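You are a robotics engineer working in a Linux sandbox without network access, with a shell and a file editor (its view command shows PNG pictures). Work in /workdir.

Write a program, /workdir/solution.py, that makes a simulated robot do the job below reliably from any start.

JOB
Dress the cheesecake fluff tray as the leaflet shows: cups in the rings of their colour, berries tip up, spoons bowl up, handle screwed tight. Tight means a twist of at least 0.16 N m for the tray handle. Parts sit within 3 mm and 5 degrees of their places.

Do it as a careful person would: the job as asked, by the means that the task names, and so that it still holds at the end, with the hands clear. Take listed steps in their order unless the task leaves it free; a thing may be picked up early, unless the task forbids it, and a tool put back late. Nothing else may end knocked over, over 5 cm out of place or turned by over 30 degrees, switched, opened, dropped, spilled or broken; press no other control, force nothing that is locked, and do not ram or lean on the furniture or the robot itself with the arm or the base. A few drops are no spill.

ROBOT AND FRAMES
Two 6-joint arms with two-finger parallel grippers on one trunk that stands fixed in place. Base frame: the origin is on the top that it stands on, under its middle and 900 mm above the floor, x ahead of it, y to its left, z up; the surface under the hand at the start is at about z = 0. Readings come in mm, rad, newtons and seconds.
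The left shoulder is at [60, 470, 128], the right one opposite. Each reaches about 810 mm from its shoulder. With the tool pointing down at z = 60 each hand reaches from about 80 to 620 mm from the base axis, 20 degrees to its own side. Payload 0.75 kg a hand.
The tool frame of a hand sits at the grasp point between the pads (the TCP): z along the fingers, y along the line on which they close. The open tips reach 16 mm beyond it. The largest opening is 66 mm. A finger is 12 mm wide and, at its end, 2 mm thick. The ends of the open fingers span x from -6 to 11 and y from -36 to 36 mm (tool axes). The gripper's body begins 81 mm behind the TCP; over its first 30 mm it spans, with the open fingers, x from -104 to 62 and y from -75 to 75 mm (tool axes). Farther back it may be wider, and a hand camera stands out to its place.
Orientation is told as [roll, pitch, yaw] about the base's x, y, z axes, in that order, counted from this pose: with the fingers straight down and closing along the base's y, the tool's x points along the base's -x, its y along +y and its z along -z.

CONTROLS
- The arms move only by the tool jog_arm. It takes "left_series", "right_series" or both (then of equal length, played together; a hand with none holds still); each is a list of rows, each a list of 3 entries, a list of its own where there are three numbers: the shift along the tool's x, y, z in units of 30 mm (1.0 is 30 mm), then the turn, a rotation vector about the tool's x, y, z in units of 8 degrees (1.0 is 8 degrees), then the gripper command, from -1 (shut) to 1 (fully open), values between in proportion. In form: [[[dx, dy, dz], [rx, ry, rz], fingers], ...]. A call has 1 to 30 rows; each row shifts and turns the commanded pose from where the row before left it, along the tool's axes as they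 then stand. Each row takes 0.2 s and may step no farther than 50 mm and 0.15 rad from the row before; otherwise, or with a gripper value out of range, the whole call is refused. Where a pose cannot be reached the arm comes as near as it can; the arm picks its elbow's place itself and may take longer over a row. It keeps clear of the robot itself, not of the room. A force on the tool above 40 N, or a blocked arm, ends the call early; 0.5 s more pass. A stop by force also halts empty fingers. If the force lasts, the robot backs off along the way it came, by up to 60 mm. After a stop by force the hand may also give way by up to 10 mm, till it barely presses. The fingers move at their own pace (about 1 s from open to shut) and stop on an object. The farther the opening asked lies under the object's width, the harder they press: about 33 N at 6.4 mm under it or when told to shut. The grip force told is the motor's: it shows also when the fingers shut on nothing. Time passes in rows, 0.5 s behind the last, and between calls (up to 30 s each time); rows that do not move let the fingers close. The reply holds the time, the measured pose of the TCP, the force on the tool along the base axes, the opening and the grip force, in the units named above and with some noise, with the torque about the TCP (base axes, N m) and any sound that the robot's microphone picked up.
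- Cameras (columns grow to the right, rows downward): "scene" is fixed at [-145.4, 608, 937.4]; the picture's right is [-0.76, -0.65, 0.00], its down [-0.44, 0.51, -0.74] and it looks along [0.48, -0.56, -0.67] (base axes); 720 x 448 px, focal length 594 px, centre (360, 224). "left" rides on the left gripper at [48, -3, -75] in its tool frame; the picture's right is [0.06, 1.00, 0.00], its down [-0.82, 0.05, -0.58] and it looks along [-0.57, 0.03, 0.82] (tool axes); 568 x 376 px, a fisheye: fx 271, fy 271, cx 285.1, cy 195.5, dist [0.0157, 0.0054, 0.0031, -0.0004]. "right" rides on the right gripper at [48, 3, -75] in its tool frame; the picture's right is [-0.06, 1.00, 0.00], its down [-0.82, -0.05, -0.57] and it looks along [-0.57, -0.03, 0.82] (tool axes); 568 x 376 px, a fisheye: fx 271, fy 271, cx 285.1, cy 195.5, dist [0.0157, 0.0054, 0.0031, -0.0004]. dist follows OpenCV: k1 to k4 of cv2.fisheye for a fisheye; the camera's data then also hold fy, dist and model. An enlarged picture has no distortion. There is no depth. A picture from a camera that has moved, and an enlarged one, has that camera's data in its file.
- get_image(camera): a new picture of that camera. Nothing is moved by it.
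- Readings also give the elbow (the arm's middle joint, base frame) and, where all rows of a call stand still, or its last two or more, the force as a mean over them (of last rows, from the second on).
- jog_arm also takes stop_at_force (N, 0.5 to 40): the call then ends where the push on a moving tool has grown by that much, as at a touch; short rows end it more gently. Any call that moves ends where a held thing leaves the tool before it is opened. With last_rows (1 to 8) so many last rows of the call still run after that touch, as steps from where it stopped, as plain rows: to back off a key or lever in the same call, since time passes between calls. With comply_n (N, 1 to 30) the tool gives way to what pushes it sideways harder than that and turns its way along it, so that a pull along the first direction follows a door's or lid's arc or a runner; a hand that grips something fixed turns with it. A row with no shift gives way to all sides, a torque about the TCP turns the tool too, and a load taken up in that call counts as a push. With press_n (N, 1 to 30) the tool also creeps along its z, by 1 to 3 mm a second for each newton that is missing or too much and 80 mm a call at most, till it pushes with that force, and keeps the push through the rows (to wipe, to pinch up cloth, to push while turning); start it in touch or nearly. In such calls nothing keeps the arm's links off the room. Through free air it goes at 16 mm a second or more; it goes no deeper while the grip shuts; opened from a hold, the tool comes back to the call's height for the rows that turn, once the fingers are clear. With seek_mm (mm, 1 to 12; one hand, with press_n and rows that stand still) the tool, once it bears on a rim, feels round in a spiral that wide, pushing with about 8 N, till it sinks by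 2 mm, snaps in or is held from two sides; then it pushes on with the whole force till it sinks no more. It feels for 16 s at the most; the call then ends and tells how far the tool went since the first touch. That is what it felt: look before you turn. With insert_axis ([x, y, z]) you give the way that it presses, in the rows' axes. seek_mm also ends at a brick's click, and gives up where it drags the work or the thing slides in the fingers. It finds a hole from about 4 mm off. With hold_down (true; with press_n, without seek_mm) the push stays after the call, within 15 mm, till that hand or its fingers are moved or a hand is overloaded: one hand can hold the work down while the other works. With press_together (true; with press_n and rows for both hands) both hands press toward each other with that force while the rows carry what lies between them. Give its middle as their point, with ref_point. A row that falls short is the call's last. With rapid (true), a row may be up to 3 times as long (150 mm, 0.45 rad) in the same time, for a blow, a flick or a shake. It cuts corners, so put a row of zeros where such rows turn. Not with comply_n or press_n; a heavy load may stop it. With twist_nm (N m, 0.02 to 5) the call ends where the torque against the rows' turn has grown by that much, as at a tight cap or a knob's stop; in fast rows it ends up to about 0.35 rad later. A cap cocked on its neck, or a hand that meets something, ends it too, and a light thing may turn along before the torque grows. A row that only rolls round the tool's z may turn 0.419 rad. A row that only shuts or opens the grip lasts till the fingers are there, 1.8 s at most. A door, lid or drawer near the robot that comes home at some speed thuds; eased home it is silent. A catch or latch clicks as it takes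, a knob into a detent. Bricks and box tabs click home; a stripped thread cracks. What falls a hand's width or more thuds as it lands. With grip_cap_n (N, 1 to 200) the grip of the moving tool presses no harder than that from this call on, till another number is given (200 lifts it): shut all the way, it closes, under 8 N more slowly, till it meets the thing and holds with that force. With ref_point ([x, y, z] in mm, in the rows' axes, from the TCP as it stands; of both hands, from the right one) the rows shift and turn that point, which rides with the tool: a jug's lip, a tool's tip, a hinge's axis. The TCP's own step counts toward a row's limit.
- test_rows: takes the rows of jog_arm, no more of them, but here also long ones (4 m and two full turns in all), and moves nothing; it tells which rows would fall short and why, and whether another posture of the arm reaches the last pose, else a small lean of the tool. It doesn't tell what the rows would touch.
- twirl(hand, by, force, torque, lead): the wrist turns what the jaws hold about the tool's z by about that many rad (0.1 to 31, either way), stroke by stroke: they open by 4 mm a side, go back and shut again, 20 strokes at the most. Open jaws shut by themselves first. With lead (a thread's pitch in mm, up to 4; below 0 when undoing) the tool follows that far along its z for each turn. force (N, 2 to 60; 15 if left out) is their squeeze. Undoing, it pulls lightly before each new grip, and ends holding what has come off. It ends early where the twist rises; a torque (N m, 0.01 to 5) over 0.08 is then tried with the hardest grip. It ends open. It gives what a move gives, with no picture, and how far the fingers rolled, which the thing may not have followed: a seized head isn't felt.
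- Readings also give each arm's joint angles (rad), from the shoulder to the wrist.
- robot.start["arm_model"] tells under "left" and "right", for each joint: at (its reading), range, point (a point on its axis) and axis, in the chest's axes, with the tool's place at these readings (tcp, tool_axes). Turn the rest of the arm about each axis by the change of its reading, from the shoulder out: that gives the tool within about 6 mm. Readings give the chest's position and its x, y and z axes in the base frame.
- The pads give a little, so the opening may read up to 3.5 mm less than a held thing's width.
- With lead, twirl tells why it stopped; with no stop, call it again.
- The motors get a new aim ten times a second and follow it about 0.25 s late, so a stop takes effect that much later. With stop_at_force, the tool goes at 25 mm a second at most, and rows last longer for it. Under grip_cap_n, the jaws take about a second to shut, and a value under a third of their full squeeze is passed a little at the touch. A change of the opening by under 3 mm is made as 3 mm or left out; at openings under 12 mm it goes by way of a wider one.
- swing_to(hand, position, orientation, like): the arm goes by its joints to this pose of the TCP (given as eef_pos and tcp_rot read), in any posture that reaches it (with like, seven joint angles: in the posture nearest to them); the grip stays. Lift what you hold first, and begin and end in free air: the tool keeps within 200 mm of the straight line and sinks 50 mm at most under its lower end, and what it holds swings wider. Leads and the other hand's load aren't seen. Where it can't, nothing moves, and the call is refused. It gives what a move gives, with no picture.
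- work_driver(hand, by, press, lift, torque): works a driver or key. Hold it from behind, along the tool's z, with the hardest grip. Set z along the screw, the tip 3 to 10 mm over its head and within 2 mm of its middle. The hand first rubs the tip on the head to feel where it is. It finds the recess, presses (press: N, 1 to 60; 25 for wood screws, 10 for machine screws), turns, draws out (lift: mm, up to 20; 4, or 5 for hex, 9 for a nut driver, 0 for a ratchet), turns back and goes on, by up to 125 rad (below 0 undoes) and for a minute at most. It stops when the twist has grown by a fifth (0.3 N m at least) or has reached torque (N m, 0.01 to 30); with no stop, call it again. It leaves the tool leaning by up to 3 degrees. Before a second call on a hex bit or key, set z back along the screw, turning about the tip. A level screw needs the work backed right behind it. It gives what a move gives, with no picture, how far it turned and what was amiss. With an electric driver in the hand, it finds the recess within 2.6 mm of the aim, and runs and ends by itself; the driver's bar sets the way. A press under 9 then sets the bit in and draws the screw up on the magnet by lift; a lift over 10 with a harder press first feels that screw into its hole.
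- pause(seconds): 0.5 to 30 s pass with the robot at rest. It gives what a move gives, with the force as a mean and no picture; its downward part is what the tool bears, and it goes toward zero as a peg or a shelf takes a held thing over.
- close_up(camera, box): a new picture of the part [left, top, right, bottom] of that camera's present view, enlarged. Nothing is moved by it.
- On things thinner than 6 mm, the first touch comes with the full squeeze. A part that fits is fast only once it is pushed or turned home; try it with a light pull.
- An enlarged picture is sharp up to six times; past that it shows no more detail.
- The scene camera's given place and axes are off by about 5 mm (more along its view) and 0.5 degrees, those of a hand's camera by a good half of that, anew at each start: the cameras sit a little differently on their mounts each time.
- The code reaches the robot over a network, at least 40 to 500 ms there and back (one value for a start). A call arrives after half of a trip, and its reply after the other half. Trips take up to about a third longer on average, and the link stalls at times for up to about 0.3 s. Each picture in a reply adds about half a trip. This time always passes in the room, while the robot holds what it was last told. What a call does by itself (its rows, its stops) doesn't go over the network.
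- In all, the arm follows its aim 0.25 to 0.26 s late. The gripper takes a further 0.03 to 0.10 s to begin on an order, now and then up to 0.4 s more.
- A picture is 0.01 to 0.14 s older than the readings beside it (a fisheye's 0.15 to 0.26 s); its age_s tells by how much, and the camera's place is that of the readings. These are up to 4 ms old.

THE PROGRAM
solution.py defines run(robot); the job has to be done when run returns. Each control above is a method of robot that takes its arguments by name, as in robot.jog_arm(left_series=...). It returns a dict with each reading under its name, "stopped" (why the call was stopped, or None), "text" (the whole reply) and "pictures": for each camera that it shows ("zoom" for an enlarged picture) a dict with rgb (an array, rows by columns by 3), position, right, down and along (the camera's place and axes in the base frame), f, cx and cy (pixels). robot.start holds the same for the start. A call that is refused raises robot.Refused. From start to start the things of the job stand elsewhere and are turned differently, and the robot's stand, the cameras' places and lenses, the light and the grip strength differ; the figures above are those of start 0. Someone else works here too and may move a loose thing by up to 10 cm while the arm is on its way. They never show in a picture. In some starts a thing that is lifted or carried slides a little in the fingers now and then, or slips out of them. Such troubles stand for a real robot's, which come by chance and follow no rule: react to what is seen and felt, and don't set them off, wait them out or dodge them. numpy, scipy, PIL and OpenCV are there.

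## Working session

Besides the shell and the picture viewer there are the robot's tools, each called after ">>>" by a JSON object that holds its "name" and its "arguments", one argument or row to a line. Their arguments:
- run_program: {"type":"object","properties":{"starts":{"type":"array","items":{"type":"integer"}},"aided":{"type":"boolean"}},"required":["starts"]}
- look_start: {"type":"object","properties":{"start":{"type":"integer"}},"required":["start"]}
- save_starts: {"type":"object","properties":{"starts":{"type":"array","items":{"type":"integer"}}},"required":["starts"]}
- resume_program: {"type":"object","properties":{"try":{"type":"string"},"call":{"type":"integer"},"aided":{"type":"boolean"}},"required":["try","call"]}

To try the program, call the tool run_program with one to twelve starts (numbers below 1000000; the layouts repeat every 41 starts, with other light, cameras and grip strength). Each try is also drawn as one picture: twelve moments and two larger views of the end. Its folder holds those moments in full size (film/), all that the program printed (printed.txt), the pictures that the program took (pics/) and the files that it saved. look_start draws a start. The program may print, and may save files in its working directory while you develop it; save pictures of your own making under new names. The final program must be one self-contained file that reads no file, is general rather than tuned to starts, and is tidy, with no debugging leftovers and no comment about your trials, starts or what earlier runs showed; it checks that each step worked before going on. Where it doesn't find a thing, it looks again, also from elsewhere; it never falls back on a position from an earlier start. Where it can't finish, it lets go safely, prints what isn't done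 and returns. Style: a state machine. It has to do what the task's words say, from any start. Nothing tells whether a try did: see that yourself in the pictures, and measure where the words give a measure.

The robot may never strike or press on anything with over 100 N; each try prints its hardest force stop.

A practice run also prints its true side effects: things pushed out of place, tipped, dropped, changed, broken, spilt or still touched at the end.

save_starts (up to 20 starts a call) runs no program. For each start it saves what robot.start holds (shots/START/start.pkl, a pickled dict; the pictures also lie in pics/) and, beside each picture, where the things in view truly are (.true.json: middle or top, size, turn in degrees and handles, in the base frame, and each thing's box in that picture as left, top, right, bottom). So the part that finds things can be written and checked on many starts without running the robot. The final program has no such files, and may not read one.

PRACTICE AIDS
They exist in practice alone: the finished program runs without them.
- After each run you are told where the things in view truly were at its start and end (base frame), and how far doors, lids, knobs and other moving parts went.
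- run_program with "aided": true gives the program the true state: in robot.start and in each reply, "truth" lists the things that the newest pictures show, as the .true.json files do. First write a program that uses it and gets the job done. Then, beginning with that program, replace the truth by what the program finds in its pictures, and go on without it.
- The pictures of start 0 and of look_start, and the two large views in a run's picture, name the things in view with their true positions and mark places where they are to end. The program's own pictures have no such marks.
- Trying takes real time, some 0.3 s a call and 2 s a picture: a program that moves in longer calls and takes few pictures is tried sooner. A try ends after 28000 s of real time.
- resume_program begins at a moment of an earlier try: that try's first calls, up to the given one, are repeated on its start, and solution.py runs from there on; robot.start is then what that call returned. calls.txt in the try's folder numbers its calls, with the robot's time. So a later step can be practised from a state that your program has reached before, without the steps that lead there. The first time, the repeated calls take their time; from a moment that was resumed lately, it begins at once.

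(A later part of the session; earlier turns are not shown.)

```bash
cd /workdir; cat src/70_job.py
```

```text
# ---------------------------------------------------------------- the job

class Job:
    """The state machine. Each state is a method that gives the next state, or None at the end."""

    SURVEYS = 3
    ATTEMPTS = 14       # tries with one part
    SEARCHES = 8        # searches in a row for one part
    INSPECTIONS = 16
    TROUBLES = 60
    LIGHT_STROKES, STROKES = 11, 30
    # azimuth from the arm's side and tilt of the hand in degrees, its distance back and its height
    SURVEY_POSES = [(0, 0, 0, 250), (90, 0, 40, 220), (55, 15, 60, 220), (90, 30, 50, 200), (30, 30, 40, 200),
                    (55, 45, 20, 190), (140, 0, 0, 220), (200, -25, 0, 240), (120, 0, 20, 220), (55, 20, 70, 260)]

    def __init__(self, robot):
        self.robot = robot
        self.arms = [Arm(robot, "right"), Arm(robot, "left")]
        self.table = None
        self.part = self.seat = None    # the part being handled and its seat; no seat while it is set aside
        self.grasp = self.goal = None   # the tool's pose on the part, and the part's pose where it is to go
        self.held = None                # the part's pose on the tool while it is held
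        self.cone = None                # the hand's swing round the handle
        self.barred = set()             # (seat, part) for which there is no way as things stand
        self.errands = []               # parts to be put on free places, in this order, before anything else
        self.unseen = set()             # the kinds of part that were handled since the last inspection
        self.surveys = self.inspections = self.troubles = self.strokes = 0
        self.engaged = False            # whether the working hand is down at its part
        self.tray_doubted = self.tray_confirmed = self.tight = False

    def run(self):
        state = self.survey
        while state:
            try:
                state = state()
            except (Trouble, self.robot.Refused, np.linalg.LinAlgError) as trouble:
                print("In %s: %s." % (state.__name__, trouble))
                self.troubles, self.tray_doubted = self.troubles + 1, isinstance(trouble, TrayMoved)
                state = None if state == self.finish else self.recover if self.troubles < self.TROUBLES else self.finish
        self.report()

    # ---- moving about

    def other(self, arm):
        return self.arms[arm is self.arms[0]]

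    def by_distance(self, point):
        return sorted(self.arms, key=lambda arm: span(arm.chain.shoulder, point))

    def try_go(self, arm, goal):
        """Moves the hand, with what it holds, clear of everything to a pose. Tells whether there was a way."""
        spheres, load, other = hand_spheres(arm.opening), [], self.other(arm)
        if self.held is not None:
            load = [self.part]
            if arm is self.part.arm:
                spheres = np.vstack([spheres, carried(self.held, self.part.spheres())])
        body = np.vstack([carried(other.pose, IDLE_HAND), arm_spheres(other.chain, other.angles)])
        if self.table and self.table.parts:
            room = self.table.room(*load, spheres=body)
        else:
            room = Room(BOARD + 95, spheres=body)
        poses = room.route(arm, arm.angles, goal, spheres)
        if poses:
            arm.move(*poses)
        return bool(poses)

    def go(self, arm, goal):
        if not self.try_go(arm, goal):
            raise Trouble("no clear way for the %s hand" % arm.side)

    def park(self, arm):
        pose = hand_at(np.array([300.0, arm.sign * 370.0, 300.0]), -0.4 * arm.sign, 0.0)
        if span(arm.pose[:3, 3], pose[:3, 3]) > 20 or arm.pose[2, 3] < 280:
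            self.go(arm, pose)

    def call_in(self, arm):
        """Sends the other arm out of this one's way."""
        self.park(self.other(arm))

    def face(self, arm, point, turn, slant, distance):
        """Turns a hand's camera on a point, at this slant or as near to it as the arm reaches. Tells if it could.

        turn is the azimuth from the line between the shoulder and the point; angles are in degrees.
        """
        self.call_in(arm)
        azimuth = bearing(point - arm.chain.shoulder) + arm.sign * np.radians(turn)
        return any(self.try_go(arm, vantage(arm, point, azimuth, np.radians(slant + more), distance + farther))
                   for more in (0, 7, 14, 22, 30) for farther in (0, 45))

    def watch(self, arm, point, stations):
        """Pictures of a point from those stations (turn, slant, distance) that can be reached."""
        return [arm.look() for station in stations if self.face(arm, point, *station)]

    # ---- getting to know the place

    def survey(self):
        """Finds the tray, calibrates each arm on it and takes stock of the parts on that arm's side."""
        self.table, self.surveys = None, self.surveys + 1
        tray, sightings, views = self.find_tray(self.arms), {}, {}
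        for arm in self.arms:
            sightings[arm], views[arm] = self.sight_from_all_round(arm, tray)
            tray = self.calibrate(sightings, views, tray)
        overviews = {arm: self.overview(arm, tray, [(-30, 240), (70, 320), (-30, 330)]) for arm in self.arms[::-1]}
        self.table = Table(tray, [arm.posed(view) for arm in self.arms for view in views[arm] + overviews[arm]])
        for kind in (Cup, Berry, Handle, Spoon):
            self.take_stock(kind, overviews)
        if len(self.table.parts) < len(self.table.seats) and self.surveys < self.SURVEYS:
            return self.survey
        return self.choose

    def find_tray(self, arms):
        """The tray's pose, up to a sixth of a turn."""
        for (x, y), arm in product([(320, 0), (320, 130), (320, -130), (400, 0), (320, 260), (320, -260)], arms):
            if self.face(arm, np.array([x, y, DECK]), 20, 15, 280):
                view = arm.look()
                pose = spot_tray(view)
                if pose is not None:
                    pose, _, share = fit_tray(view, pose)
                    if share > 0.3:
                        return frame(view.hit(view.project(pose[:3, 3]), DECK), upright(pose)[:3, :3])
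        raise Trouble("the tray is not to be seen")

    def sight_from_all_round(self, arm, tray):
        """Sightings of the tray from many postures of an arm, and the pictures taken for them."""
        self.call_in(arm)
        sightings, views = [], []
        for azimuth, tilt, back, height in self.SURVEY_POSES:
            azimuth = -arm.sign * np.radians(azimuth)
            place = np.array([tray[0, 3] - 20, tray[1, 3] + arm.sign * 50, height]) - heading(azimuth) * back
            inward = unit((arm.chain.shoulder - place) * [1, 1, 0])
            if not any(self.try_go(arm, frame(place + more * inward, hand_rotation(azimuth, np.radians(tilt))))
                       for more in (0, 35, 70)):
                continue
            views.append(arm.look())
            seen = spot_tray(views[-1])
            if seen is not None:
                seen, information, share = fit_tray(views[-1], turned_like(seen, tray))
                if share > 0.4:
                    sightings.append(sighting(views[-1], tray, seen, information))
                    arm.chain.calibrate(sightings, None)
                    arm.cast = arm.cast + np.clip(colour_cast(views[-1], seen), -0.15, 0.15) / len(sightings)
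        if len(sightings) < 5:
            raise Trouble("the %s camera saw too little of the tray" % arm.side)
        return sightings, views

    def calibrate(self, sightings, views, tray):
        """Fits the arms' errors to their sightings. Gives the tray's pose when the shoulders are where they belong."""
        seen, due = ([arm.chain.shoulder * [1, 1, 0] for arm in sightings],
                     [arm.chain.points[1] * [1, 1, 0] for arm in sightings])
        turn = rot(UP * (bearing(due[-1] - due[0]) - bearing(seen[-1] - seen[0])))
        move = frame(np.mean(due, 0), turn) @ frame(-np.mean(seen, 0))
        for arm in sightings:
            sightings[arm] = [(angles, move @ pose, weight) for angles, pose, weight in sightings[arm]]
            misfits = arm.chain.calibrate(sightings[arm], fit_fingers(views[arm], arm.chain.mount))
            if np.sum(misfits > 6) > 1:
                raise Trouble("the %s camera's views of the tray disagree" % arm.side)
        return move @ tray

    def overview(self, arm, tray, places):
        """Pictures of the arm's side of the board from places (ahead, aside) of the tray."""
        self.call_in(arm)
        places = [np.array([tray[0, 3] + ahead, tray[1, 3] + arm.sign * aside, 320]) for ahead, aside in places]
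        return [arm.look() for place in places
                if any(self.try_go(arm, frame(place - [back, 0, 0], hand_rotation(0.0, np.radians(tilt))))
                       for back, tilt in ((0, -10), (20, -3), (45, 5)))]

    def take_stock(self, kind, overviews):
        """Adds the parts of one kind to the table, with more pictures from elsewhere while some are missing."""
        table, found = self.table, []
        for more in ([], [(20, 190), (60, 260)], [(-90, 280), (20, 400)]):
            for arm, views in overviews.items():
                views += self.overview(arm, table.tray, more) if more else []
                centre = np.array([table.board[0, 3], table.tray[1, 3] + arm.sign * 280, BOARD])
                seen = [(score, pose, views) for score, pose in table.find_standing(kind, views, centre, (165, 180))]
                if kind.stand:
                    seen = self.look_closer(arm, kind, [pose for score, pose, _ in seen if score > 0.24])
                found += [(*entry, arm) for entry in seen if entry[0] > kind.sure]
            found = distinct(found, kind)[:kind.count]
            if len(found) == kind.count:
                break
        found = [(kind(arm, pose), views) for _, pose, views, arm in found]
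        table.parts += [part for part, _ in found]
        for part, views in found if kind.stand else []:
            table.stands.append((kind.stand, part.pose))
            part.pose = table.leaning(part, views)
        if kind is Cup:
            tints = [tint(views, apply(part.pose, FLUFF)) for part, views in found]
            for (part, _), flavour in zip(found, flavours(tints)):
                part.flavour = flavour

    def look_closer(self, arm, kind, poses):
        """(score, pose, pictures) for slim parts in their stands round these poses, from enlarged pictures."""
        found = []
        while poses:
            group = np.array([pose[:3, 3] for pose in poses if span(pose[:3, 3], poses[0][:3, 3]) < 190])
            poses = [pose for pose in poses if span(pose[:3, 3], poses[0][:3, 3]) >= 190]
            middle, points = np.median(group, 0), np.vstack([group, group + UP * kind.shape.height])
            views = [arm.look_at(points, 30) for turn in (0, -35) if self.face(arm, points.mean(0), turn, 32, 250)]
            found += [(score, pose, views) for score, pose in self.table.find_standing(kind, views, middle, 180)]
        return found

    # ---- choosing and planning

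    def choose(self):
        """Picks the next seat in the leaflet's order and the part for it, or the step that is due."""
        table = self.table
        for self.part in table.parts:
            if self.part.lost and self.part.searches < self.SEARCHES:
                return self.search
        if any(part.lost or part.attempts >= self.ATTEMPTS for part in self.errands):
            self.errands = []
        if self.errands:
            self.seat, self.part = None, self.errands[0]
            return self.approach
        for kind in (Cup, Spoon, Berry, Handle):
            pairs = [(seat, part) for seat in table.seats for part in table.parts
                     if seat.kind is kind and table.is_open(seat, part) and (seat, part) not in self.barred
                     and not part.lost and part.attempts < self.ATTEMPTS]
            if pairs:
                self.seat, self.part = min(pairs, key=self.urgency)
                return self.approach if self.part.seat or self.table.on_tray(self.part.middle) else self.glance
            if kind in (Cup, Berry) and kind in self.unseen and self.inspections < self.INSPECTIONS:
                return self.inspect
        self.seat, self.part = table.seats[-1], table.seats[-1].part
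        if self.seat.done and not self.tight and self.part.attempts < self.ATTEMPTS:
            self.part.attempts += 1
            return self.screw
        return self.inspect if self.unseen and self.inspections < self.INSPECTIONS else self.finish

    def urgency(self, pair):
        """Fallen spoons and parts on the tray come first and go to the nearest seat; then the farthest is served."""
        seat, part = pair
        spot, shoulder = self.table.spot(seat), part.arm.chain.shoulder
        if self.table.on_tray(part.middle) or part.tipped and part.stand:
            return 0, span(part.middle, spot), 0
        return 1 + part.tipped, -round(span(spot, shoulder)), span(part.middle, shoulder)

    def takes(self, arm, room, only_to_stand=False):
        """The tool poses at which an arm can take the part, the best first."""
        part = self.part
        choices = [choice for choice in part.grasps() if not only_to_stand or part.can_be_stood(choice[1])]
        return (tool for _, tool in room.postures(arm, choices, part.opening, part.way_in))

    def plans(self):
        """(arm, grasp, seat, goal): ways to take the part and set it down with the hand clear, the best first.

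        A stray part that cannot go straight to its seat is stood up on the board, or else laid down there better.
        """
        part, table = self.part, self.table
        room, ways = table.room(part), []
        if self.seat and self.seat.offset is not None:
            put, grasp = self.seat.put
            if room.along(part.way_in(table.tray @ put @ grasp), hand_spheres(part.opening)) > 0:
                part.pose = table.tray @ put
                yield part.arm, grasp, self.seat, shifted(part.pose, -self.seat.offset)
            self.seat.offset = None
        stray = part.tipped or not part.seat and table.ground(part.middle) != BOARD
        if self.seat and not (part.tipped and part.stands_alone):
            ways.append((self.seat, self.seated_goals))
        if part.stands_alone and (stray or not self.seat):
            ways.append((None, self.standing_goals))
        if part.tipped:
            ways.append((None, self.lying_goals))
        for (seat, goals), part.opening, arm in product(ways, part.openings, self.by_distance(part.middle)):
            for tool in islice(self.takes(arm, room, goals != self.lying_goals), 40):
                grasp = invert(part.pose) @ tool
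                goal = self.best_goal(arm, grasp, seat, goals(arm, grasp))
                if goal is not None and self.can_carry(arm, grasp, goal):
                    yield arm, grasp, seat, goal

    def can_carry(self, arm, grasp, goal):
        """Whether a part that is to be turned up, or to go to the end of the arm's reach, can be got to its goal."""
< truncated lines 273-560 >
...ed(seat, part.pose), table.solids(part)
        pose = likeliest(views, part.shape, part.rests(place), others, 1.2)
        pose, score, shown = observe(views, [(part.shape, pose)], pose, covariance(*part.play), others, (0.4, 0.001))
        if score > part.sure:
            offset, standing = part.offset(pose, upright(place)), lean(pose) < np.radians(4.2)
            seat.mark(offset, (part.tolerance if closely else 7.0) * standing, closely and standing)
            if not part.stand and (closely or not seat.done):
                part.pose = upright(pose) if standing else pose
            if part.stand and not seat.done:
                seat.bias = np.clip(seat.bias + 0.5 * unit(offset), -1.2, 1.2)
        return score, shown

    def inspect(self):
        """Looks the whole tray over from both sides, and reopens the seats whose parts do not sit right."""
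        table, moves, views = self.table, [], {Cup: [], Spoon: [], Handle: []}
        self.inspections += 1
        centre = table.tray[:3, 3]
        spoons = [seat.part for seat in table.seats if seat.part and seat.kind is Spoon]
        for arm in sorted(self.arms, key=lambda arm: span(arm.pose[:3, 3], centre)):
            point = centre + UP * 60 + 30 * unit((arm.chain.shoulder - centre) * [1, 1, 0])
            stations = [(40, 5, 180), (-20, 5, 180)]
            if spoons:
                askew = wrap(2 * (bearing(spoons[0].pose[:3, 1]) - bearing(point - arm.chain.shoulder))) / 2
                stations.append((arm.sign * np.degrees(askew), 45, 230))
            for station in stations:
                view = arm.look() if self.face(arm, point, *station) else None
                seen = table.sight_tray(view, centre, cups=False) if view else None
                if seen is not None:
                    moves.append(difference(seen @ table.tray, table.tray))
                    views[Cup if station[1] < 45 else Handle].append(view.moved(invert(seen)))
                    views[Spoon] += [arm.look_at(SPOON.corners(spoon.pose), 25).moved(invert(seen))
                                     for spoon in spoons if station[1] == 45]
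        if len(views[Cup]) < 2:
            raise TrayMoved("the tray is not where it was")
        views[Berry], views[Handle] = views[Cup], views[Handle] + views[Cup]
        for seat in table.seats:
            if seat.part:
                score, shown = self.judge(seat, views[seat.kind], closely=True)
                if shown > 0.6 and score < 0.75 * seat.kind.sure:
                    self.lose(seat.part)
        self.tight = self.tight and table.screwed_down()
        creep = np.median(moves, 0) * [1, 1, 0, 0, 0, 1]
        if np.linalg.norm(creep[:3]) + TRAY_RADIUS * abs(creep[5]) > 2.5:
            table.move_tray(nudge(table.tray, creep))
        self.unseen.clear()
        return self.view_berries

    def view_berries(self):
        """Looks down on each berry on the tray, to see that its tip is up and that it stands in its cup's middle."""
        seats = [seat for seat in self.table.seats if seat.kind is Berry and seat.part and seat.rests_on.part]
        for seat in sorted(seats, key=lambda seat: seat.part.middle[1]):
            berry, cup = seat.part, seat.rests_on.part
            offset = standing = None
            for arm in self.by_distance(berry.middle):
                inward = unit((arm.chain.shoulder - berry.middle) * [1, 1, 0])
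                if offset is None and any(self.face(arm, berry.middle + back * inward, 115, 0, 170)
                                          for back in range(0, 100, 16)):
                    view = arm.look_at(apply(cup.pose, CUP.radius * around(12) + UP * CUP_RIM), 8)
                    offset, standing = off_middle(view, berry.pose, cup.pose, self.table.solids(berry, cup))
            if standing is False and not seat.examined:
                self.lose(berry)
            elif offset is not None:
                seat.mark(offset, Berry.close_tolerance + 0.1 * berry.attempts + 0.4 * seat.examined)
                seat.examined = seat.done
        return self.choose

    # ---- the handle

    def screw(self):
        """Brings the open hand that best reaches it round the handle's knob."""
        part, knob = self.part, apply(self.part.pose, UP * self.part.knob)
        self.unseen.add(Handle)
        for arm, tilt in product(self.by_distance(knob), np.radians(part.tilts)):
            if arm.reach(*Cone(arm, knob + 15 * unit(knob - arm.chain.shoulder), tilt)(1, 0.75, 0.5, 0.25, 0)):
                break
        else:
            raise Trouble("no hand can turn the handle")
        part.arm, self.cone = arm, Cone(arm, knob, tilt)
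        self.call_in(arm)
        arm.set_opening(part.opening)
        self.go(arm, part.way_in(*self.cone(0.5))[0])
        self.cone.ends, self.engaged = [self.sight_knob(knob)] * 2, True
        arm.move(*part.way_in(*self.cone(0.5))[1:], *self.cone(*np.linspace(0.6, 1, 5)), stride=12)
        return self.swing_back

    def sight_knob(self, knob):
        """Where the working hand's camera sees the knob that is believed to be at this point."""
        part = self.part
        for spread in (2.0, 6.0):
            fit = Fit(part.arm.look(), [(HANDLE, frame(knob - UP * part.knob))], frame(knob),
                      covariance([spread, spread, 2.0], 0.01), self.table.things(part))
            if fit.score > part.sure:
                return fit.pose[:3, 3]
        raise Trouble("the handle's knob is not between the fingers")

    def swing_back(self):
        """Swings the open hand back round the knob, and sees where that lies at either end of the swing."""
        arm, cone = self.part.arm, self.cone
        moved = self.sight_knob(cone.ends[1]) - cone.ends[1]
        cone.ends = [end + moved for end in cone.ends]
        arm.move(*cone(*np.linspace(0.9, 0, 10)))
        cone.ends[0] = self.sight_knob(cone.ends[0])
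        arm.settle(*cone(0), within=(0.7, 0.7, 2.0), tries=3)
        return self.stroke

    def stroke(self):
        """Turns the handle: with a light grip while it runs down its thread, then firmly till it is tight."""
        part, arm, cone = self.part, self.part.arm, self.cone
        self.strokes += 1
        arm.set_opening(0, 8 if self.strokes <= self.LIGHT_STROKES else 200)
        if not 24 < arm.opening < part.widths[1]:
            raise Trouble("the fingers did not close on the handle's knob")
        shares = np.linspace(0, 1, 23)[1:]
        if self.strokes <= self.LIGHT_STROKES:
            arm.move(*cone(*shares), free=False)
        else:
            for pair in shares.reshape(-1, 2):
                arm.move(*cone(*pair), free=False)
                self.tight = arm.twist() > (0.27 if self.strokes <= self.LIGHT_STROKES + 3 else 0.22)
                if self.tight:
                    break
        if self.tight or self.strokes >= self.STROKES:
            self.open_and_withdraw()
            return self.choose
        arm.set_opening(part.opening)
        return self.swing_back

    # ---- when something goes wrong

    def lose(self, part):
        print("The %s is not where it should be." % part.name)
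        if part.seat:
            part.seat.vacate()
        part.lost = True

    def search(self):
        """Looks for a part that is not where it was: round that place first, then on and before the whole board."""
        part, table = self.part, self.table
        centres = [table.tray[:3, 3] + [ahead, aside, 0] for ahead in (0, -170) for aside in (0, -260, 260)]
        centres = [part.middle] + sorted(centres, key=lambda centre: span(centre, part.middle))
        centre, reach = centres[part.searches % len(centres)], 190 if part.searches else 150
        centre, part.searches = np.r_[centre[:2], DECK], part.searches + 1
        arms = self.by_distance(centre)[:1 + (span(centre, table.tray[:3, 3]) < 200)]
        views = [view for arm in arms
                 for view in self.watch(arm, centre, [(45, 18, 260), (0, 5, 260), (-45, 18, 260)])]
        self.roll_call(views)
        for score, pose in table.find_anywhere(part, views, centre, reach)[:3] if views else []:
            if score > 0.7 * part.sure and self.examine(pose):
                self.barred.clear()
                break
        return self.choose

    def examine(self, pose):
        """Takes a closer look for the lost part, or another of its kind, about this pose. Tells if it is there."""
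        part, table = self.part, self.table
        middle, views = apply(pose, UP * part.shape.height / 2), []
        for arm in self.by_distance(middle)[:1 + table.on_tray(middle)]:
            views += [arm.look_at(part.shape.corners(pose), 25)
                      for station in ((50, 30, 190), (0, 5, 190), (-45, 30, 190)) if self.face(arm, middle, *station)]
        if isinstance(part, Berry):
            pose = lie_of_berry(views, apply(pose, UP * part.waist), table.solids())
        found = table.rate(type(part), views, [pose], tipped=True)
        if not found or found[0][0] < part.sure:
            return False
        pose = table.at_rest(part.shape, pose if isinstance(part, Berry) else found[0][1])
        if isinstance(part, Cup):
            hue = tint(views, apply(pose, FLUFF * [0.5, 0.5, 0.8]))
            part = min((cup for cup in table.parts if cup.lost and isinstance(cup, Cup)),
                       key=lambda cup: np.linalg.norm(hue - FLAVOURS[cup.flavour]))
        part.pose, part.lost, part.searches = pose, False, 0
        for seat in table.seats:
            if table.is_open(seat, part) and not part.tipped and np.linalg.norm(pose[:3, 3] - table.spot(seat)) < 8:
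                seat.take(part)
                seat.done, seat.examined, part.pose = True, True, table.seated(seat, pose)
                self.unseen.add(seat.kind)
        return True

    def make_room(self):
        """Finds the fewest cups and berries to put aside so that a hand can get at a stray part; else the nearest.

        A fallen part that nothing hems in is looked at anew.
        """
        part, table = self.part, self.table
        riders = {seat.rests_on.part: [seat.part] for seat in table.seats if seat.rests_on and seat.part}
        near = [other for other in table.parts if other.stands_alone and not (other is part or other.lost)
                and span(other.middle, part.middle) < 120]
        loads = [riders.get(other, []) + [other] for other in sorted(near, key=lambda p: span(p.middle, part.middle))]
        groups = [sum(some, []) for count in range(4) for some in combinations(loads[:6], count)]
        for group, part.opening, arm in product(groups, part.openings, self.arms):
            if next(self.takes(arm, table.room(part, *group)), None) is not None:
                break
        else:
            group = sum(loads[:2], []) * table.on_tray(part.middle)
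        self.errands = list(dict.fromkeys(group)) + [part] if group else []
        part.lost = part.tipped and not group
        part.attempts += bool(group or part.lost)
        return self.choose

    def locate_tray(self):
        """Finds the tray anew with a free hand."""
        table = self.table
        arms = self.arms if self.held is None else [self.other(self.part.arm)]
        centre = table.tray[:3, 3]
        views = self.watch(arms[0], centre, [(20, 15, 280)])
        if not any(table.sight_tray(view, centre, cups=False) is not None for view in views):
            table.move_tray(turned_like(self.find_tray(arms), table.tray))
        self.tray_confirmed = True
        self.barred.clear()
        if self.held is None:
            return self.choose
        self.call_in(self.part.arm)
        self.goal = frame(table.spot(self.seat), self.goal[:3, :3])
        return self.carry

    def set_aside(self):
        """Finds a free place on the board for the part in the hand; a slim one that stood goes back where it was."""
        part, grasp, goal = self.part, invert(self.held), self.part.pose
        if part.stands_alone or part.tipped:
            goals = self.standing_goals if part.stands_alone else self.lying_goals
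            goal = self.best_goal(part.arm, grasp, None, goals(part.arm, grasp))
        if goal is None:
            return self.let_go
        self.seat, self.goal = None, goal
        return self.carry

    def let_go(self):
        """Lowers the part straight down till it rests on something, and leaves it to be looked at anew."""
        part, arm = self.part, self.part.arm
        self.goal = arm.pose @ self.held
        drop = part.shape.corners(self.goal)[:, 2].min() - self.table.ground(self.goal[:3, 3])
        with suppress(Trouble):
            for height in np.r_[np.arange(-5, -drop, -5), -drop - 1.5]:
                if not self.holds() or self.sink_to(height) > 3.2:
                    break
        part.pose, part.lost = arm.pose @ self.held, True
        self.open_and_withdraw()
        return self.choose

    def recover(self):
        """Backs away from whatever went wrong, and tries again."""
        if self.table is None or not self.table.parts:
            return self.survey if self.surveys < self.SURVEYS else self.finish
        part, arm = self.part, self.part.arm
        if self.holds():
            part.attempts += 1
            if part.attempts > self.ATTEMPTS + 3:
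                return self.let_go
            arm.move(shifted(arm.pose, UP * 15), stride=10, free=False)
            if self.seat and part.attempts > self.ATTEMPTS:
                return self.set_aside
            return self.locate_tray if self.tray_doubted else self.carry
        at_tray = ((self.engaged or isinstance(part, Handle))
                   and span(arm.pose[:3, 3], self.table.tray[:3, 3]) < TRAY_RADIUS + part.shape.height)
        if self.held is not None:
            now = arm.pose @ self.held
            back = (part.pose[:3, 3] - now[:3, 3]) * [1, 1, 0]
            part.pose, part.lost = shifted(now, unit(back) * min(60, np.linalg.norm(back))), True
        if self.engaged:
            self.open_and_withdraw()
        if self.tray_doubted:
            return self.locate_tray
        return self.inspect if at_tray and self.inspections < self.INSPECTIONS else self.choose

    def finish(self):
        """Lets go of anything still held and takes the hands clear."""
        with suppress(Trouble):
            if self.held is not None:
                self.let_go()
            elif self.engaged:
                self.open_and_withdraw()
        for arm in self.arms:
            with suppress(Trouble):
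                self.park(arm)

    def report(self):
        seats = self.table.seats if self.table else []
        undone = [str(seat) for seat in seats if not seat.done] + ["tightening the handle"] * (not self.tight)
        print("Not done: %s." % ", ".join(undone if seats else ["anything"]) if undone else "The tray is dressed.")


def run(robot):
    Job(robot).run()
```

```bash
cd /workdir; cat src/60_parts.py
```

```text
# ---------------------------------------------------------------- the parts and their places

FLAVOURS = {"vanilla": (0.04, 0.14), "strawberry": (0.38, -0.04), "cocoa": (0.36, 0.28)}   # log R/G, log G/B
FLUFF = np.vstack([radius * around(16) for radius in (8, 14, 20)]) + UP * 62               # points of a cup's top


def tint(views, points):
    """The middling hue that pictures show at these points, as log R/G and log G/B."""
    colours = [np.full((1, 3), 255.0)]
    for view in views:
        pixels, shown = in_sight(view, points)
        colours.append(view.colours(pixels)[shown])
    colours = np.vstack(colours)
    peak = colours.max(1)
    colours = colours[np.argsort(peak)[:max(8, np.sum(peak < 250))]] + 8
    return np.median(np.log(colours[:, :2] / colours[:, 1:]), 0)


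def flavours(tints):
    """The flavour of each of up to six tints, two of each at the most."""
    names = [name for name in FLAVOURS for _ in range(2)]
    cost = [[np.sum((hue - FLAVOURS[name]) ** 2) for name in names] for hue in tints]
    return [names[column] for column in linear_sum_assignment(np.reshape(cost, (-1, 6)))[1]]


class Part:
    """A loose thing of the job: where it is believed to be, and how its kind is handled.

    Lengths are in mm. pinch is the height over its foot at which the fingertips take it, waist
    the same when it has fallen over, and tilts are the hand's leans in degrees, the best first.
    openings are those of the fingers on their way in and out, the second for tight places. hover
    is how far back and up from the part the hand waits and looks. The part is aimed from the
    heights over and low above its seat, lowered through those of descent and let go at depth. sure
    is the score of a fit that counts.
    """

    stand = None        # the shape that it comes standing in
    stands_alone = True
    azimuths = np.radians(np.arange(0, 360, 10))
    rises, fallen_rises = (0,), (0, 3, 6)       # how much higher it may be taken for want of room
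    fallen_slides = (0,)                        # and how far from its waist
    skews = (0, 180)    # the hand's azimuths from the axis of a fallen one, in degrees
    standing_tilts = (-80, 80)  # the hand's leans at which it can stand a fallen one up
    force = 200
    lag = 3.5           # how far it may trail on its way down before it counts as blocked
    probe = 1.5         # how far to one side it is then tried
    slide = (1.0, 0.6, 4.0), (0.008, 0.025, 0.0)    # how far it may sit off in the fingers: along, across, up
    play = (2.0, 2.0, 0.5), (0.015, 0.015, 0.0)     # and in its seat

    def __init__(self, arm, pose):
        self.arm, self.pose, self.opening = arm, pose, self.openings[0]
        self.flavour = self.seat = None
        self.lost, self.searches, self.attempts = False, 0, 0

    @property
    def middle(self):
        return apply(self.pose, UP * self.shape.height / 2)

    @property
    def tipped(self):
        return lean(self.pose) > np.radians(25)

    def spheres(self):
        """Spheres that cover the part and what it may slide by, in its own frame."""
        levels = zip(self.shape.radii[::2], self.shape.heights[::2])
        return np.array([[*(radius * spoke + height * UP), 2.0] for radius, height in [(8, -3), *levels]
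                         for spoke in around(4 if radius < 8 else 10)])

    def grasps(self):
        """(penalty, tool pose) for the ways in which the hand can take the part."""
        if not self.tipped:
            return [(2.0 * rank + rise, self.pose @ hand_at(UP * (self.pinch + rise), azimuth, np.radians(tilt)))
                    for rank, tilt in enumerate(self.tilts) for azimuth in self.azimuths for rise in self.rises]
        axis = bearing(self.pose[:3, 2])
        skews = [skew for skew in np.radians(self.skews)
                 if np.ptp(self.shape.corners(self.pose) @ heading(axis + skew + np.pi / 2)) < self.opening - 5]
        return [(0.03 * abs(tilt) + 0.8 * rise + 5 * abs(np.sin(skew)) + 0.25 * abs(slide),
                 hand_at(apply(self.pose, UP * (self.waist + slide)) + UP * rise, axis + skew, np.radians(tilt)))
                for slide in self.fallen_slides for skew in skews for rise in self.fallen_rises
                for tilt in (-42, -36, -28, -14, 0, 14, 28, 40, 48, 54, 60)]

    def can_be_stood(self, tool):
        """Whether a hand that takes the part like this could hold it about upright."""
        grasp = invert(self.pose) @ tool
        tilt = np.degrees(np.arctan2(-grasp[2, 0], -grasp[2, 2]))
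        return not self.tipped or abs(grasp[2, 1]) < 0.15 and self.standing_tilts[0] < tilt < self.standing_tilts[1]

    def regrasps(self):
        """Tool poses on the fallen part, in its frame, with which it is easily stood up."""
        waist, axis = apply(self.pose, UP * self.waist) + UP * self.fallen_rises[-1], bearing(self.pose[:3, 2])
        tools = [hand_at(waist, axis + skew, tilt) for skew, tilt in np.radians([(180, 48), (180, 60), (0, -36)])]
        return [invert(self.pose) @ tool for tool in tools if self.can_be_stood(tool)]

    def way_in(self, tool):
        """The poses by which the open hand comes down to a pose round the part."""
        back, up = (0, 55) if self.tipped else self.hover
        return [shifted(tool, UP * up - back * facing(tool)), shifted(tool, UP * 0.7 * up), tool]

    def rests(self, place):
        """The poses in which the part may come to rest in its seat."""
        return [place]

    def offset(self, pose, place):
        """How far, in plan, the part's middle at a pose is from where it should be."""
        return (apply(pose, UP * self.shape.height / 2) - place[:3, 3]) * [1, 1, 0]


class Cup(Part):
    name, count, shape, sure = "cup", 6, CUP, 0.43
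    pinch, waist, tilts = 47.0, 42.0, (33, 38, 28, 43, 22, 12, 0, -12)
    openings, widths = (FULL_OPENING, 62.0), (50, 60)
    hover, lift, over, low, descent, depth = (20, 53), 20, 42, 14, [3.5], -1.5
    tolerance = 3.2


class Spoon(Part):
    name, count, shape, sure = "spoon", 6, SPOON, 0.34
    pinch, waist, tilts = 63.0, 63.0, (48, 53, 43, 57, 37, 31)
    openings, widths = (30.0, 25.5), (0.3, 9)
    hover, lift, over, low, descent, depth = (35, 20), 42, 46, 33, [22, 17, 11, 5], -3.0
    stand, stands_alone, azimuths, rises = TUBE, False, np.radians([90, 270]), (0, 7)
    fallen_rises, standing_tilts, lag, probe, tolerance = (5, 6.5, 8), (-66, 0), 5.5, 2.0, 2.0
    play = 0.4, (0.012, 0.012, 0.0)

    @property
    def slide(self):
        """One that is taken standing is seen edge on, which shows only how it sits across the fingers."""
        return ((0.5, 0.6, 4.0), (0.008, 0.008, 0.0)) if self.tipped else ((0.1, 0.6, 0.3), (0.008, 0.001, 0.0))

    def offset(self, pose, place):
        """The sleeve leaves a spoon room to be off only across its blade."""
        return place[:3, 0] * (super().offset(pose, place) @ place[:3, 0])

    def rests(self, place):
        pivot = upright(place) @ frame(UP * 13)
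        return [pivot @ frame([0, 0, 0], rot(np.radians([along, across, 0]))) @ frame(-UP * 13)
                for along in (-2.3, 0, 2.3) for across in range(-8, 9, 2)]


class Berry(Part):
    name, count, shape, sure = "berry", 6, BERRY, 0.5
    pinch, waist, tilts = 14.0, BERRY_WAIST, (24, 31, 38, 17, 44, 50, 8, 0, -10)
    openings, widths = (40.0, 34.0), (20, 35)
    hover, lift, over, low, descent, depth = (4, 48), 20, 26, 10, [3], 0.0
    skews, force, probe, tolerance, close_tolerance = range(0, 360, 20), 6.3, 0.0, 4.5, 1.4
    slide = (0.5, 0.6, 4.0), (0.005, 0.005, 0.0)


class Handle(Part):
    name, count, shape, sure = "handle", 1, HANDLE, 0.45
    pinch, knob, waist, tilts = 124.0, 122.0, 98.0, (26, 30, 22, 34, 40)
    openings, widths = (44.0, 38.0), (7, 33)
    hover, lift, over, low, descent, depth = (15, 50), 30, 24, 13, [3], -1.0
    stands_alone, standing_tilts, fallen_slides, tolerance = False, (-66, 0), (0, 27, -30, -60), 4.0
    slide = (1.0, 0.6, 4.0), (0.008, 0.012, 0.0)
    play = (0.5, 0.5, 4.0), (0.03, 0.03, 0.0)


class Seat:
    """A place on the tray for one part, as the point where its foot goes in the tray's frame."""

    def __init__(self, kind, place, flavour=None, rests_on=None):
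        self.kind, self.place, self.flavour, self.rests_on = kind, place, flavour, rests_on
        self.part, self.done = None, False
        self.blocked = 0            # how often the part would not go in
        self.bias = np.zeros(3)     # how far to aim off, going by how its part came to rest before
        self.offset = None          # how far off its part stands, if a slight shift will put that right
        self.examined = False       # whether its part was seen from close by to stand
        self.put = None             # where the arm took the part to be as it let go, tray frame, and its grasp

    def __str__(self):
        return " ".join(filter(None, [self.flavour, self.kind.name]))

    def take(self, part):
        self.part, part.seat = part, self

    def mark(self, offset, tolerance, exact=True):
        """Notes how far off its part stands; exact tells that shifting it back by that much would put it right."""
        self.done = np.linalg.norm(offset) < tolerance
        self.offset = offset if exact and self.put and self.part.stands_alone and not self.done else None
        if not self.done:
            print("The %s sits %.1f mm off." % (self, np.linalg.norm(offset)))

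    def vacate(self):
        self.part.seat = None
        self.part = self.offset = self.put = None
        self.done = self.examined = False


def posts(shape, pose):
    """Upright posts (x, y, radius, top) that hold a shape, each for one length of it."""
    points = shape.corners(pose)
    pieces = 4 if shape is BERRY else 1 + int(shape.height * np.sin(lean(pose)) / max(12, shape.radius))
    found = []
    for piece in np.array_split(points[np.argsort(points @ pose[:3, 2])], pieces):
        centre = (piece.min(0) + piece.max(0))[:2] / 2
        found.append([*centre, np.linalg.norm(piece[:, :2] - centre, axis=1).max(), piece[:, 2].max()])
    return found


def distinct(found, kind):
    """Of entries (score, pose, ...) for a kind of part, the best at each place, the best first."""
    best = []
    for entry in sorted(found, key=lambda entry: -entry[0]):
        if all(span(entry[1][:3, 3], other[1][:3, 3]) > 1.7 * kind.shape.radius for other in best):
            best.append(entry)
    return best


class Table:
    """What is known of the board, the tray, its seats, the parts and the stands they came in."""

    WELL = 9.0          # depth of a ring's well
    THREAD = 9.0        # height over the deck at which the handle rests before it is screwed down
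    BOSS = 3.0          # and after
    LEAN = 0.04         # a spoon stands firmest with an edge against its sleeve

    def __init__(self, tray, views):
        self.tray, self.parts, self.stands = tray, [], []
        self.board, self.board_size = find_board(views, tray)
        rings = flavours([tint(views, apply(tray, well + 26 * around(24))) for well in WELLS])
        cups = [Seat(Cup, well - UP * self.WELL, flavour) for well, flavour in zip(WELLS, rings)]
        self.seats = (cups + [Seat(Spoon, sleeve + UP * 0.5) for sleeve in SLEEVES]
                      + [Seat(Berry, cup.place + UP * DISH, rests_on=cup) for cup in cups]
                      + [Seat(Handle, UP * self.THREAD)])

    def spot(self, seat):
        """Where a seat's part is to stand; a berry goes between the middles of its ring and of its cup."""
        spot, under = apply(self.tray, seat.place), seat.rests_on
        return spot + (under.part.pose[:3, 3] - spot) * [0.3, 0.3, 0] if under and under.done else spot

    def on_tray(self, point):
        return span(point, self.tray[:3, 3]) < TRAY_RADIUS

    def on_board(self, point, margin):
        return np.all(np.abs(apply(invert(self.board), point)[..., :2]) < self.board_size - margin, -1)

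    def ground(self, point):
        """The height of the deck, the board or the counter under a point; the lower one near the board's edge."""
        return DECK if self.on_tray(point) else BOARD if self.on_board(point, 30) else 0.0

    def seated(self, seat, like):
        """The due pose in a seat that is most like another; a spoon's blade lies along the vanilla rings' line."""
        pose = upright(frame(self.spot(seat), like[:3, :3]))
        if seat.kind is not Spoon:
            return pose
        vanilla = next(ring for ring in self.seats if ring.flavour == "vanilla")
        line = unit(self.tray[:3, :3] @ vanilla.place * [1, 1, 0])
        pose = spun(pose, wrap(2 * (bearing(line) - bearing(pose[:3, 1]))) / 2)
        return nudge(pose, np.r_[0, 0, 0, self.LEAN * np.cross(UP, line)])

    def screwed_down(self):
        seat = self.seats[-1]
        return seat.done and seat.part.pose[2, 3] < DECK + (self.THREAD + self.BOSS) / 2

    def move_tray(self, tray):
        for part in self.parts:
            if part.seat:
                part.pose = tray @ invert(self.tray) @ part.pose
        self.tray = tray

    def fittings(self):
        """The tray's own shapes."""
        return ([(PLATE, self.tray), (STUD, self.tray)] + [(RING, self.tray @ frame(well)) for well in WELLS]
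                + [(SLEEVE, self.tray @ frame(sleeve)) for sleeve in SLEEVES])

    def things(self, *without):
        """The shapes of the stands and the parts, but for these."""
        return self.stands + [(part.shape, part.pose) for part in self.parts if part not in without and not part.lost]

    def solids(self, *without):
        return self.fittings() + self.things(*without)

    def posts(self, *without):
        return np.vstack([posts(*solid) for solid in self.solids(*without)])

    def room(self, *without, spheres=()):
        """What the arms have to keep clear of, but for these parts. They go below the board only for a part there."""
        if all(part.lost or part.middle[2] > BOARD - 10 for part in self.parts):
            return Room(BOARD, self.posts(*without), spheres)
        return Room(0.0, self.posts(*without), spheres, (self.board, self.board_size))

    def sight_tray(self, view, spot, *without, held=(), cups=True):
        """How the tray lies round a spot as one picture shows it: the move from where it is believed, or None."""
        filled = [seat.part for seat in self.seats[:6] if cups and seat.done and seat.part not in without]
        near, far = [], self.things(*without, *filled) + list(held)
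        for shape, pose in self.fittings() + [(CUP, cup.pose) for cup in filled]:
            (near if shape is PLATE or span(pose[:3, 3], spot) < 115 else far).append((shape, pose))
        for spread in (2.0, 7.0):
            fit = Fit(view, near, frame(spot), covariance([spread, spread, 1.5], 0.0025 * spread), far)
            if fit.score > 0.38:
                return fit.pose @ frame(-spot)
        return None

    def is_free(self, pose, shape):
        """Whether a shape at this pose can be there, for all that is known."""
        core = apply(pose, (shape.mesh * [0.6, 0.6, 0.8] + UP * 0.1 * shape.height)[::2].reshape(-1, 3))
        sunken = core[:, 2].min() < self.ground(core.mean(0)) - self.WELL - 2
        return not sunken and not any(other.holds(apply(invert(place), core + UP * (CUP.height - DISH))).any()
                                      for other, place in self.things() if shape is not SPOON or other is not TUBE)

    def at_rest(self, shape, pose):
        """A pose that was seen, trued up if the shape stands or lies on something level."""
        levels, middle = np.array([0.0, BOARD, DECK, DECK - self.WELL + DISH]), apply(pose, UP * shape.height / 2)
        if lean(pose) < np.radians(30 if shape is BERRY else 4):
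            pose = upright(pose)
        elif shape.flat and np.abs(middle[2] - levels).min() < 5:
            pose = shape.resting(on_side(bearing(pose[:3, 2])), middle)
        gaps = levels - shape.corners(pose)[:, 2].min()
        gap = gaps[np.abs(gaps).argmin()]
        return shifted(pose, UP * gap * (-(5 if shape.flat else 3.5) < gap < 7))

    def is_open(self, seat, part):
        """Whether a seat waits for this part, with nothing else lying in it."""
        strays = [other for other in self.parts if other is not part and not (other.seat or other.lost)]
        return (not seat.done and seat.kind is type(part) and seat.flavour == part.flavour
                and (seat.part is part or not (seat.part or part.seat))
                and (seat.rests_on is None or seat.rests_on.done)
                and all(span(other.middle, self.spot(seat)) > part.shape.radius + 8 for other in strays))

    def free_places(self, part, *arms):
        """A few places on the board with room round them, handy to these arms."""
        places = apply(self.board, lattice([0, 0], self.board_size, 25.0, [0.0]).reshape(-1, 3))
        others = self.posts(part)
        room = (cdist(places[:, :2], others[:, :2]) - others[:, 2]).min(1)
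        reach = cdist(places[:, :2], [arm.chain.shoulder[:2] for arm in arms]).max(1)
        rating = np.minimum(room, 75) - 0.2 * np.abs(reach - 350) - 2 * np.maximum(reach - 630, 0)
        usable = self.on_board(places, 55) & (room > part.shape.radius + 22)
        best = []
        for place in places[usable][np.argsort(-rating[usable])]:
            if all(span(place, other) > 45 for other in best):
                best.append(place)
        return best[:7]

    def rate(self, kind, views, poses, tipped=False, stand=False):
        """(score, pose) for those of these rough poses that suit the pictures and are free, the best first."""
        shapes, others, found = [kind.shape] + [kind.stand] * stand, self.solids(), []
        doubt = covariance(2.5, 0.12) if tipped else covariance([3, 3, 0.5], [0.005, 0.005, 0.25 * kind.shape.flat])
        for pose in poses:
            if self.is_free(pose, kind.shape):
                middle = frame(apply(pose, UP * kind.shape.height / 2 * tipped))
                seen, score, _ = observe(views, [(shape, pose) for shape in shapes], middle, doubt, others)
                pose = seen @ invert(middle) @ pose
                found.append((score, pose if tipped else upright(pose)))
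        return distinct(found, kind)

    def leaning(self, part, views):
        """The pose of a flat part that stands in a stand, with the lean along its blade that the pictures show."""
        doubt = covariance(0.3, [0.03, 0.005, 0.0], part.pose[:3, :3])
        seen = observe(views, [(part.shape, part.pose)], part.pose, doubt, self.solids(part), (1.3, 0.003))[0]
        angle = np.clip(rotvec(part.pose[:3, :3].T @ seen[:3, :3])[0], -self.LEAN, self.LEAN)
        return part.pose @ frame(UP * 13, rot([angle, 0.0, 0.0])) @ frame(-UP * 13)

    def find_standing(self, kind, views, centre, reach):
        """(score, pose) of what the pictures show of this kind standing at the height of centre, the best first."""
        poses = scan_standing(views, [kind.stand or kind.shape], frame(centre), reach, self.solids(), 40)
        poses = [pose for pose in poses if self.on_board(pose[:3, 3], 16)
                 and span(pose[:3, 3], self.tray[:3, 3]) > TRAY_RADIUS + 0.6 * kind.shape.radius
                 and self.is_free(pose, kind.shape)][:12]
        poses = [spun(pose, yaw) for pose in poses for yaw in np.radians([0, 60, 120] if kind.shape.flat else [0])]
        if kind is Cup:
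            poses = [pose for pose in poses
                     if cdist([tint(views, apply(pose, FLUFF))], list(FLAVOURS.values())).min() < 0.3]
        return self.rate(kind, views, poses, stand=kind.stand is not None)

    def find_anywhere(self, part, views, centre, reach):
        """(score, pose) of what may be a lost part round a centre, standing or not, the best first."""
        kind = type(part)
        if kind is Berry:
            known = [other.middle for other in self.parts if isinstance(other, Berry) and not other.lost]
            poses = [lie_of_berry(views, point, self.solids()) for point in scan_red(views, centre, reach, known)]
            return self.rate(kind, views, poses, tipped=True)
        found = self.find_standing(kind, views, np.r_[centre[:2], BOARD], reach)
        poses = [self.seated(seat, np.eye(4)) for seat in self.seats if seat.kind is kind and not seat.part]
        for level in (0.0, BOARD, DECK, DECK + CUP.height - self.WELL):
            for pose in scan_lying(views, kind.shape, np.r_[centre[:2], level], reach):
                middle = apply(pose, UP * kind.shape.height / 2)
                if (self.on_board(middle, 0) == (level > 0) and self.on_tray(middle) == (level > BOARD)
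                        and middle[0] < BACK_WALL - 30):
                    poses.append(pose)
        if kind is Cup:
            poses += scan_standing(views, [CUP], frame(self.tray[:3, 3]), TRAY_RADIUS, self.solids(), 4)
        return sorted(found + self.rate(kind, views, poses + [part.pose], tipped=True), key=lambda entry: -entry[0])
```

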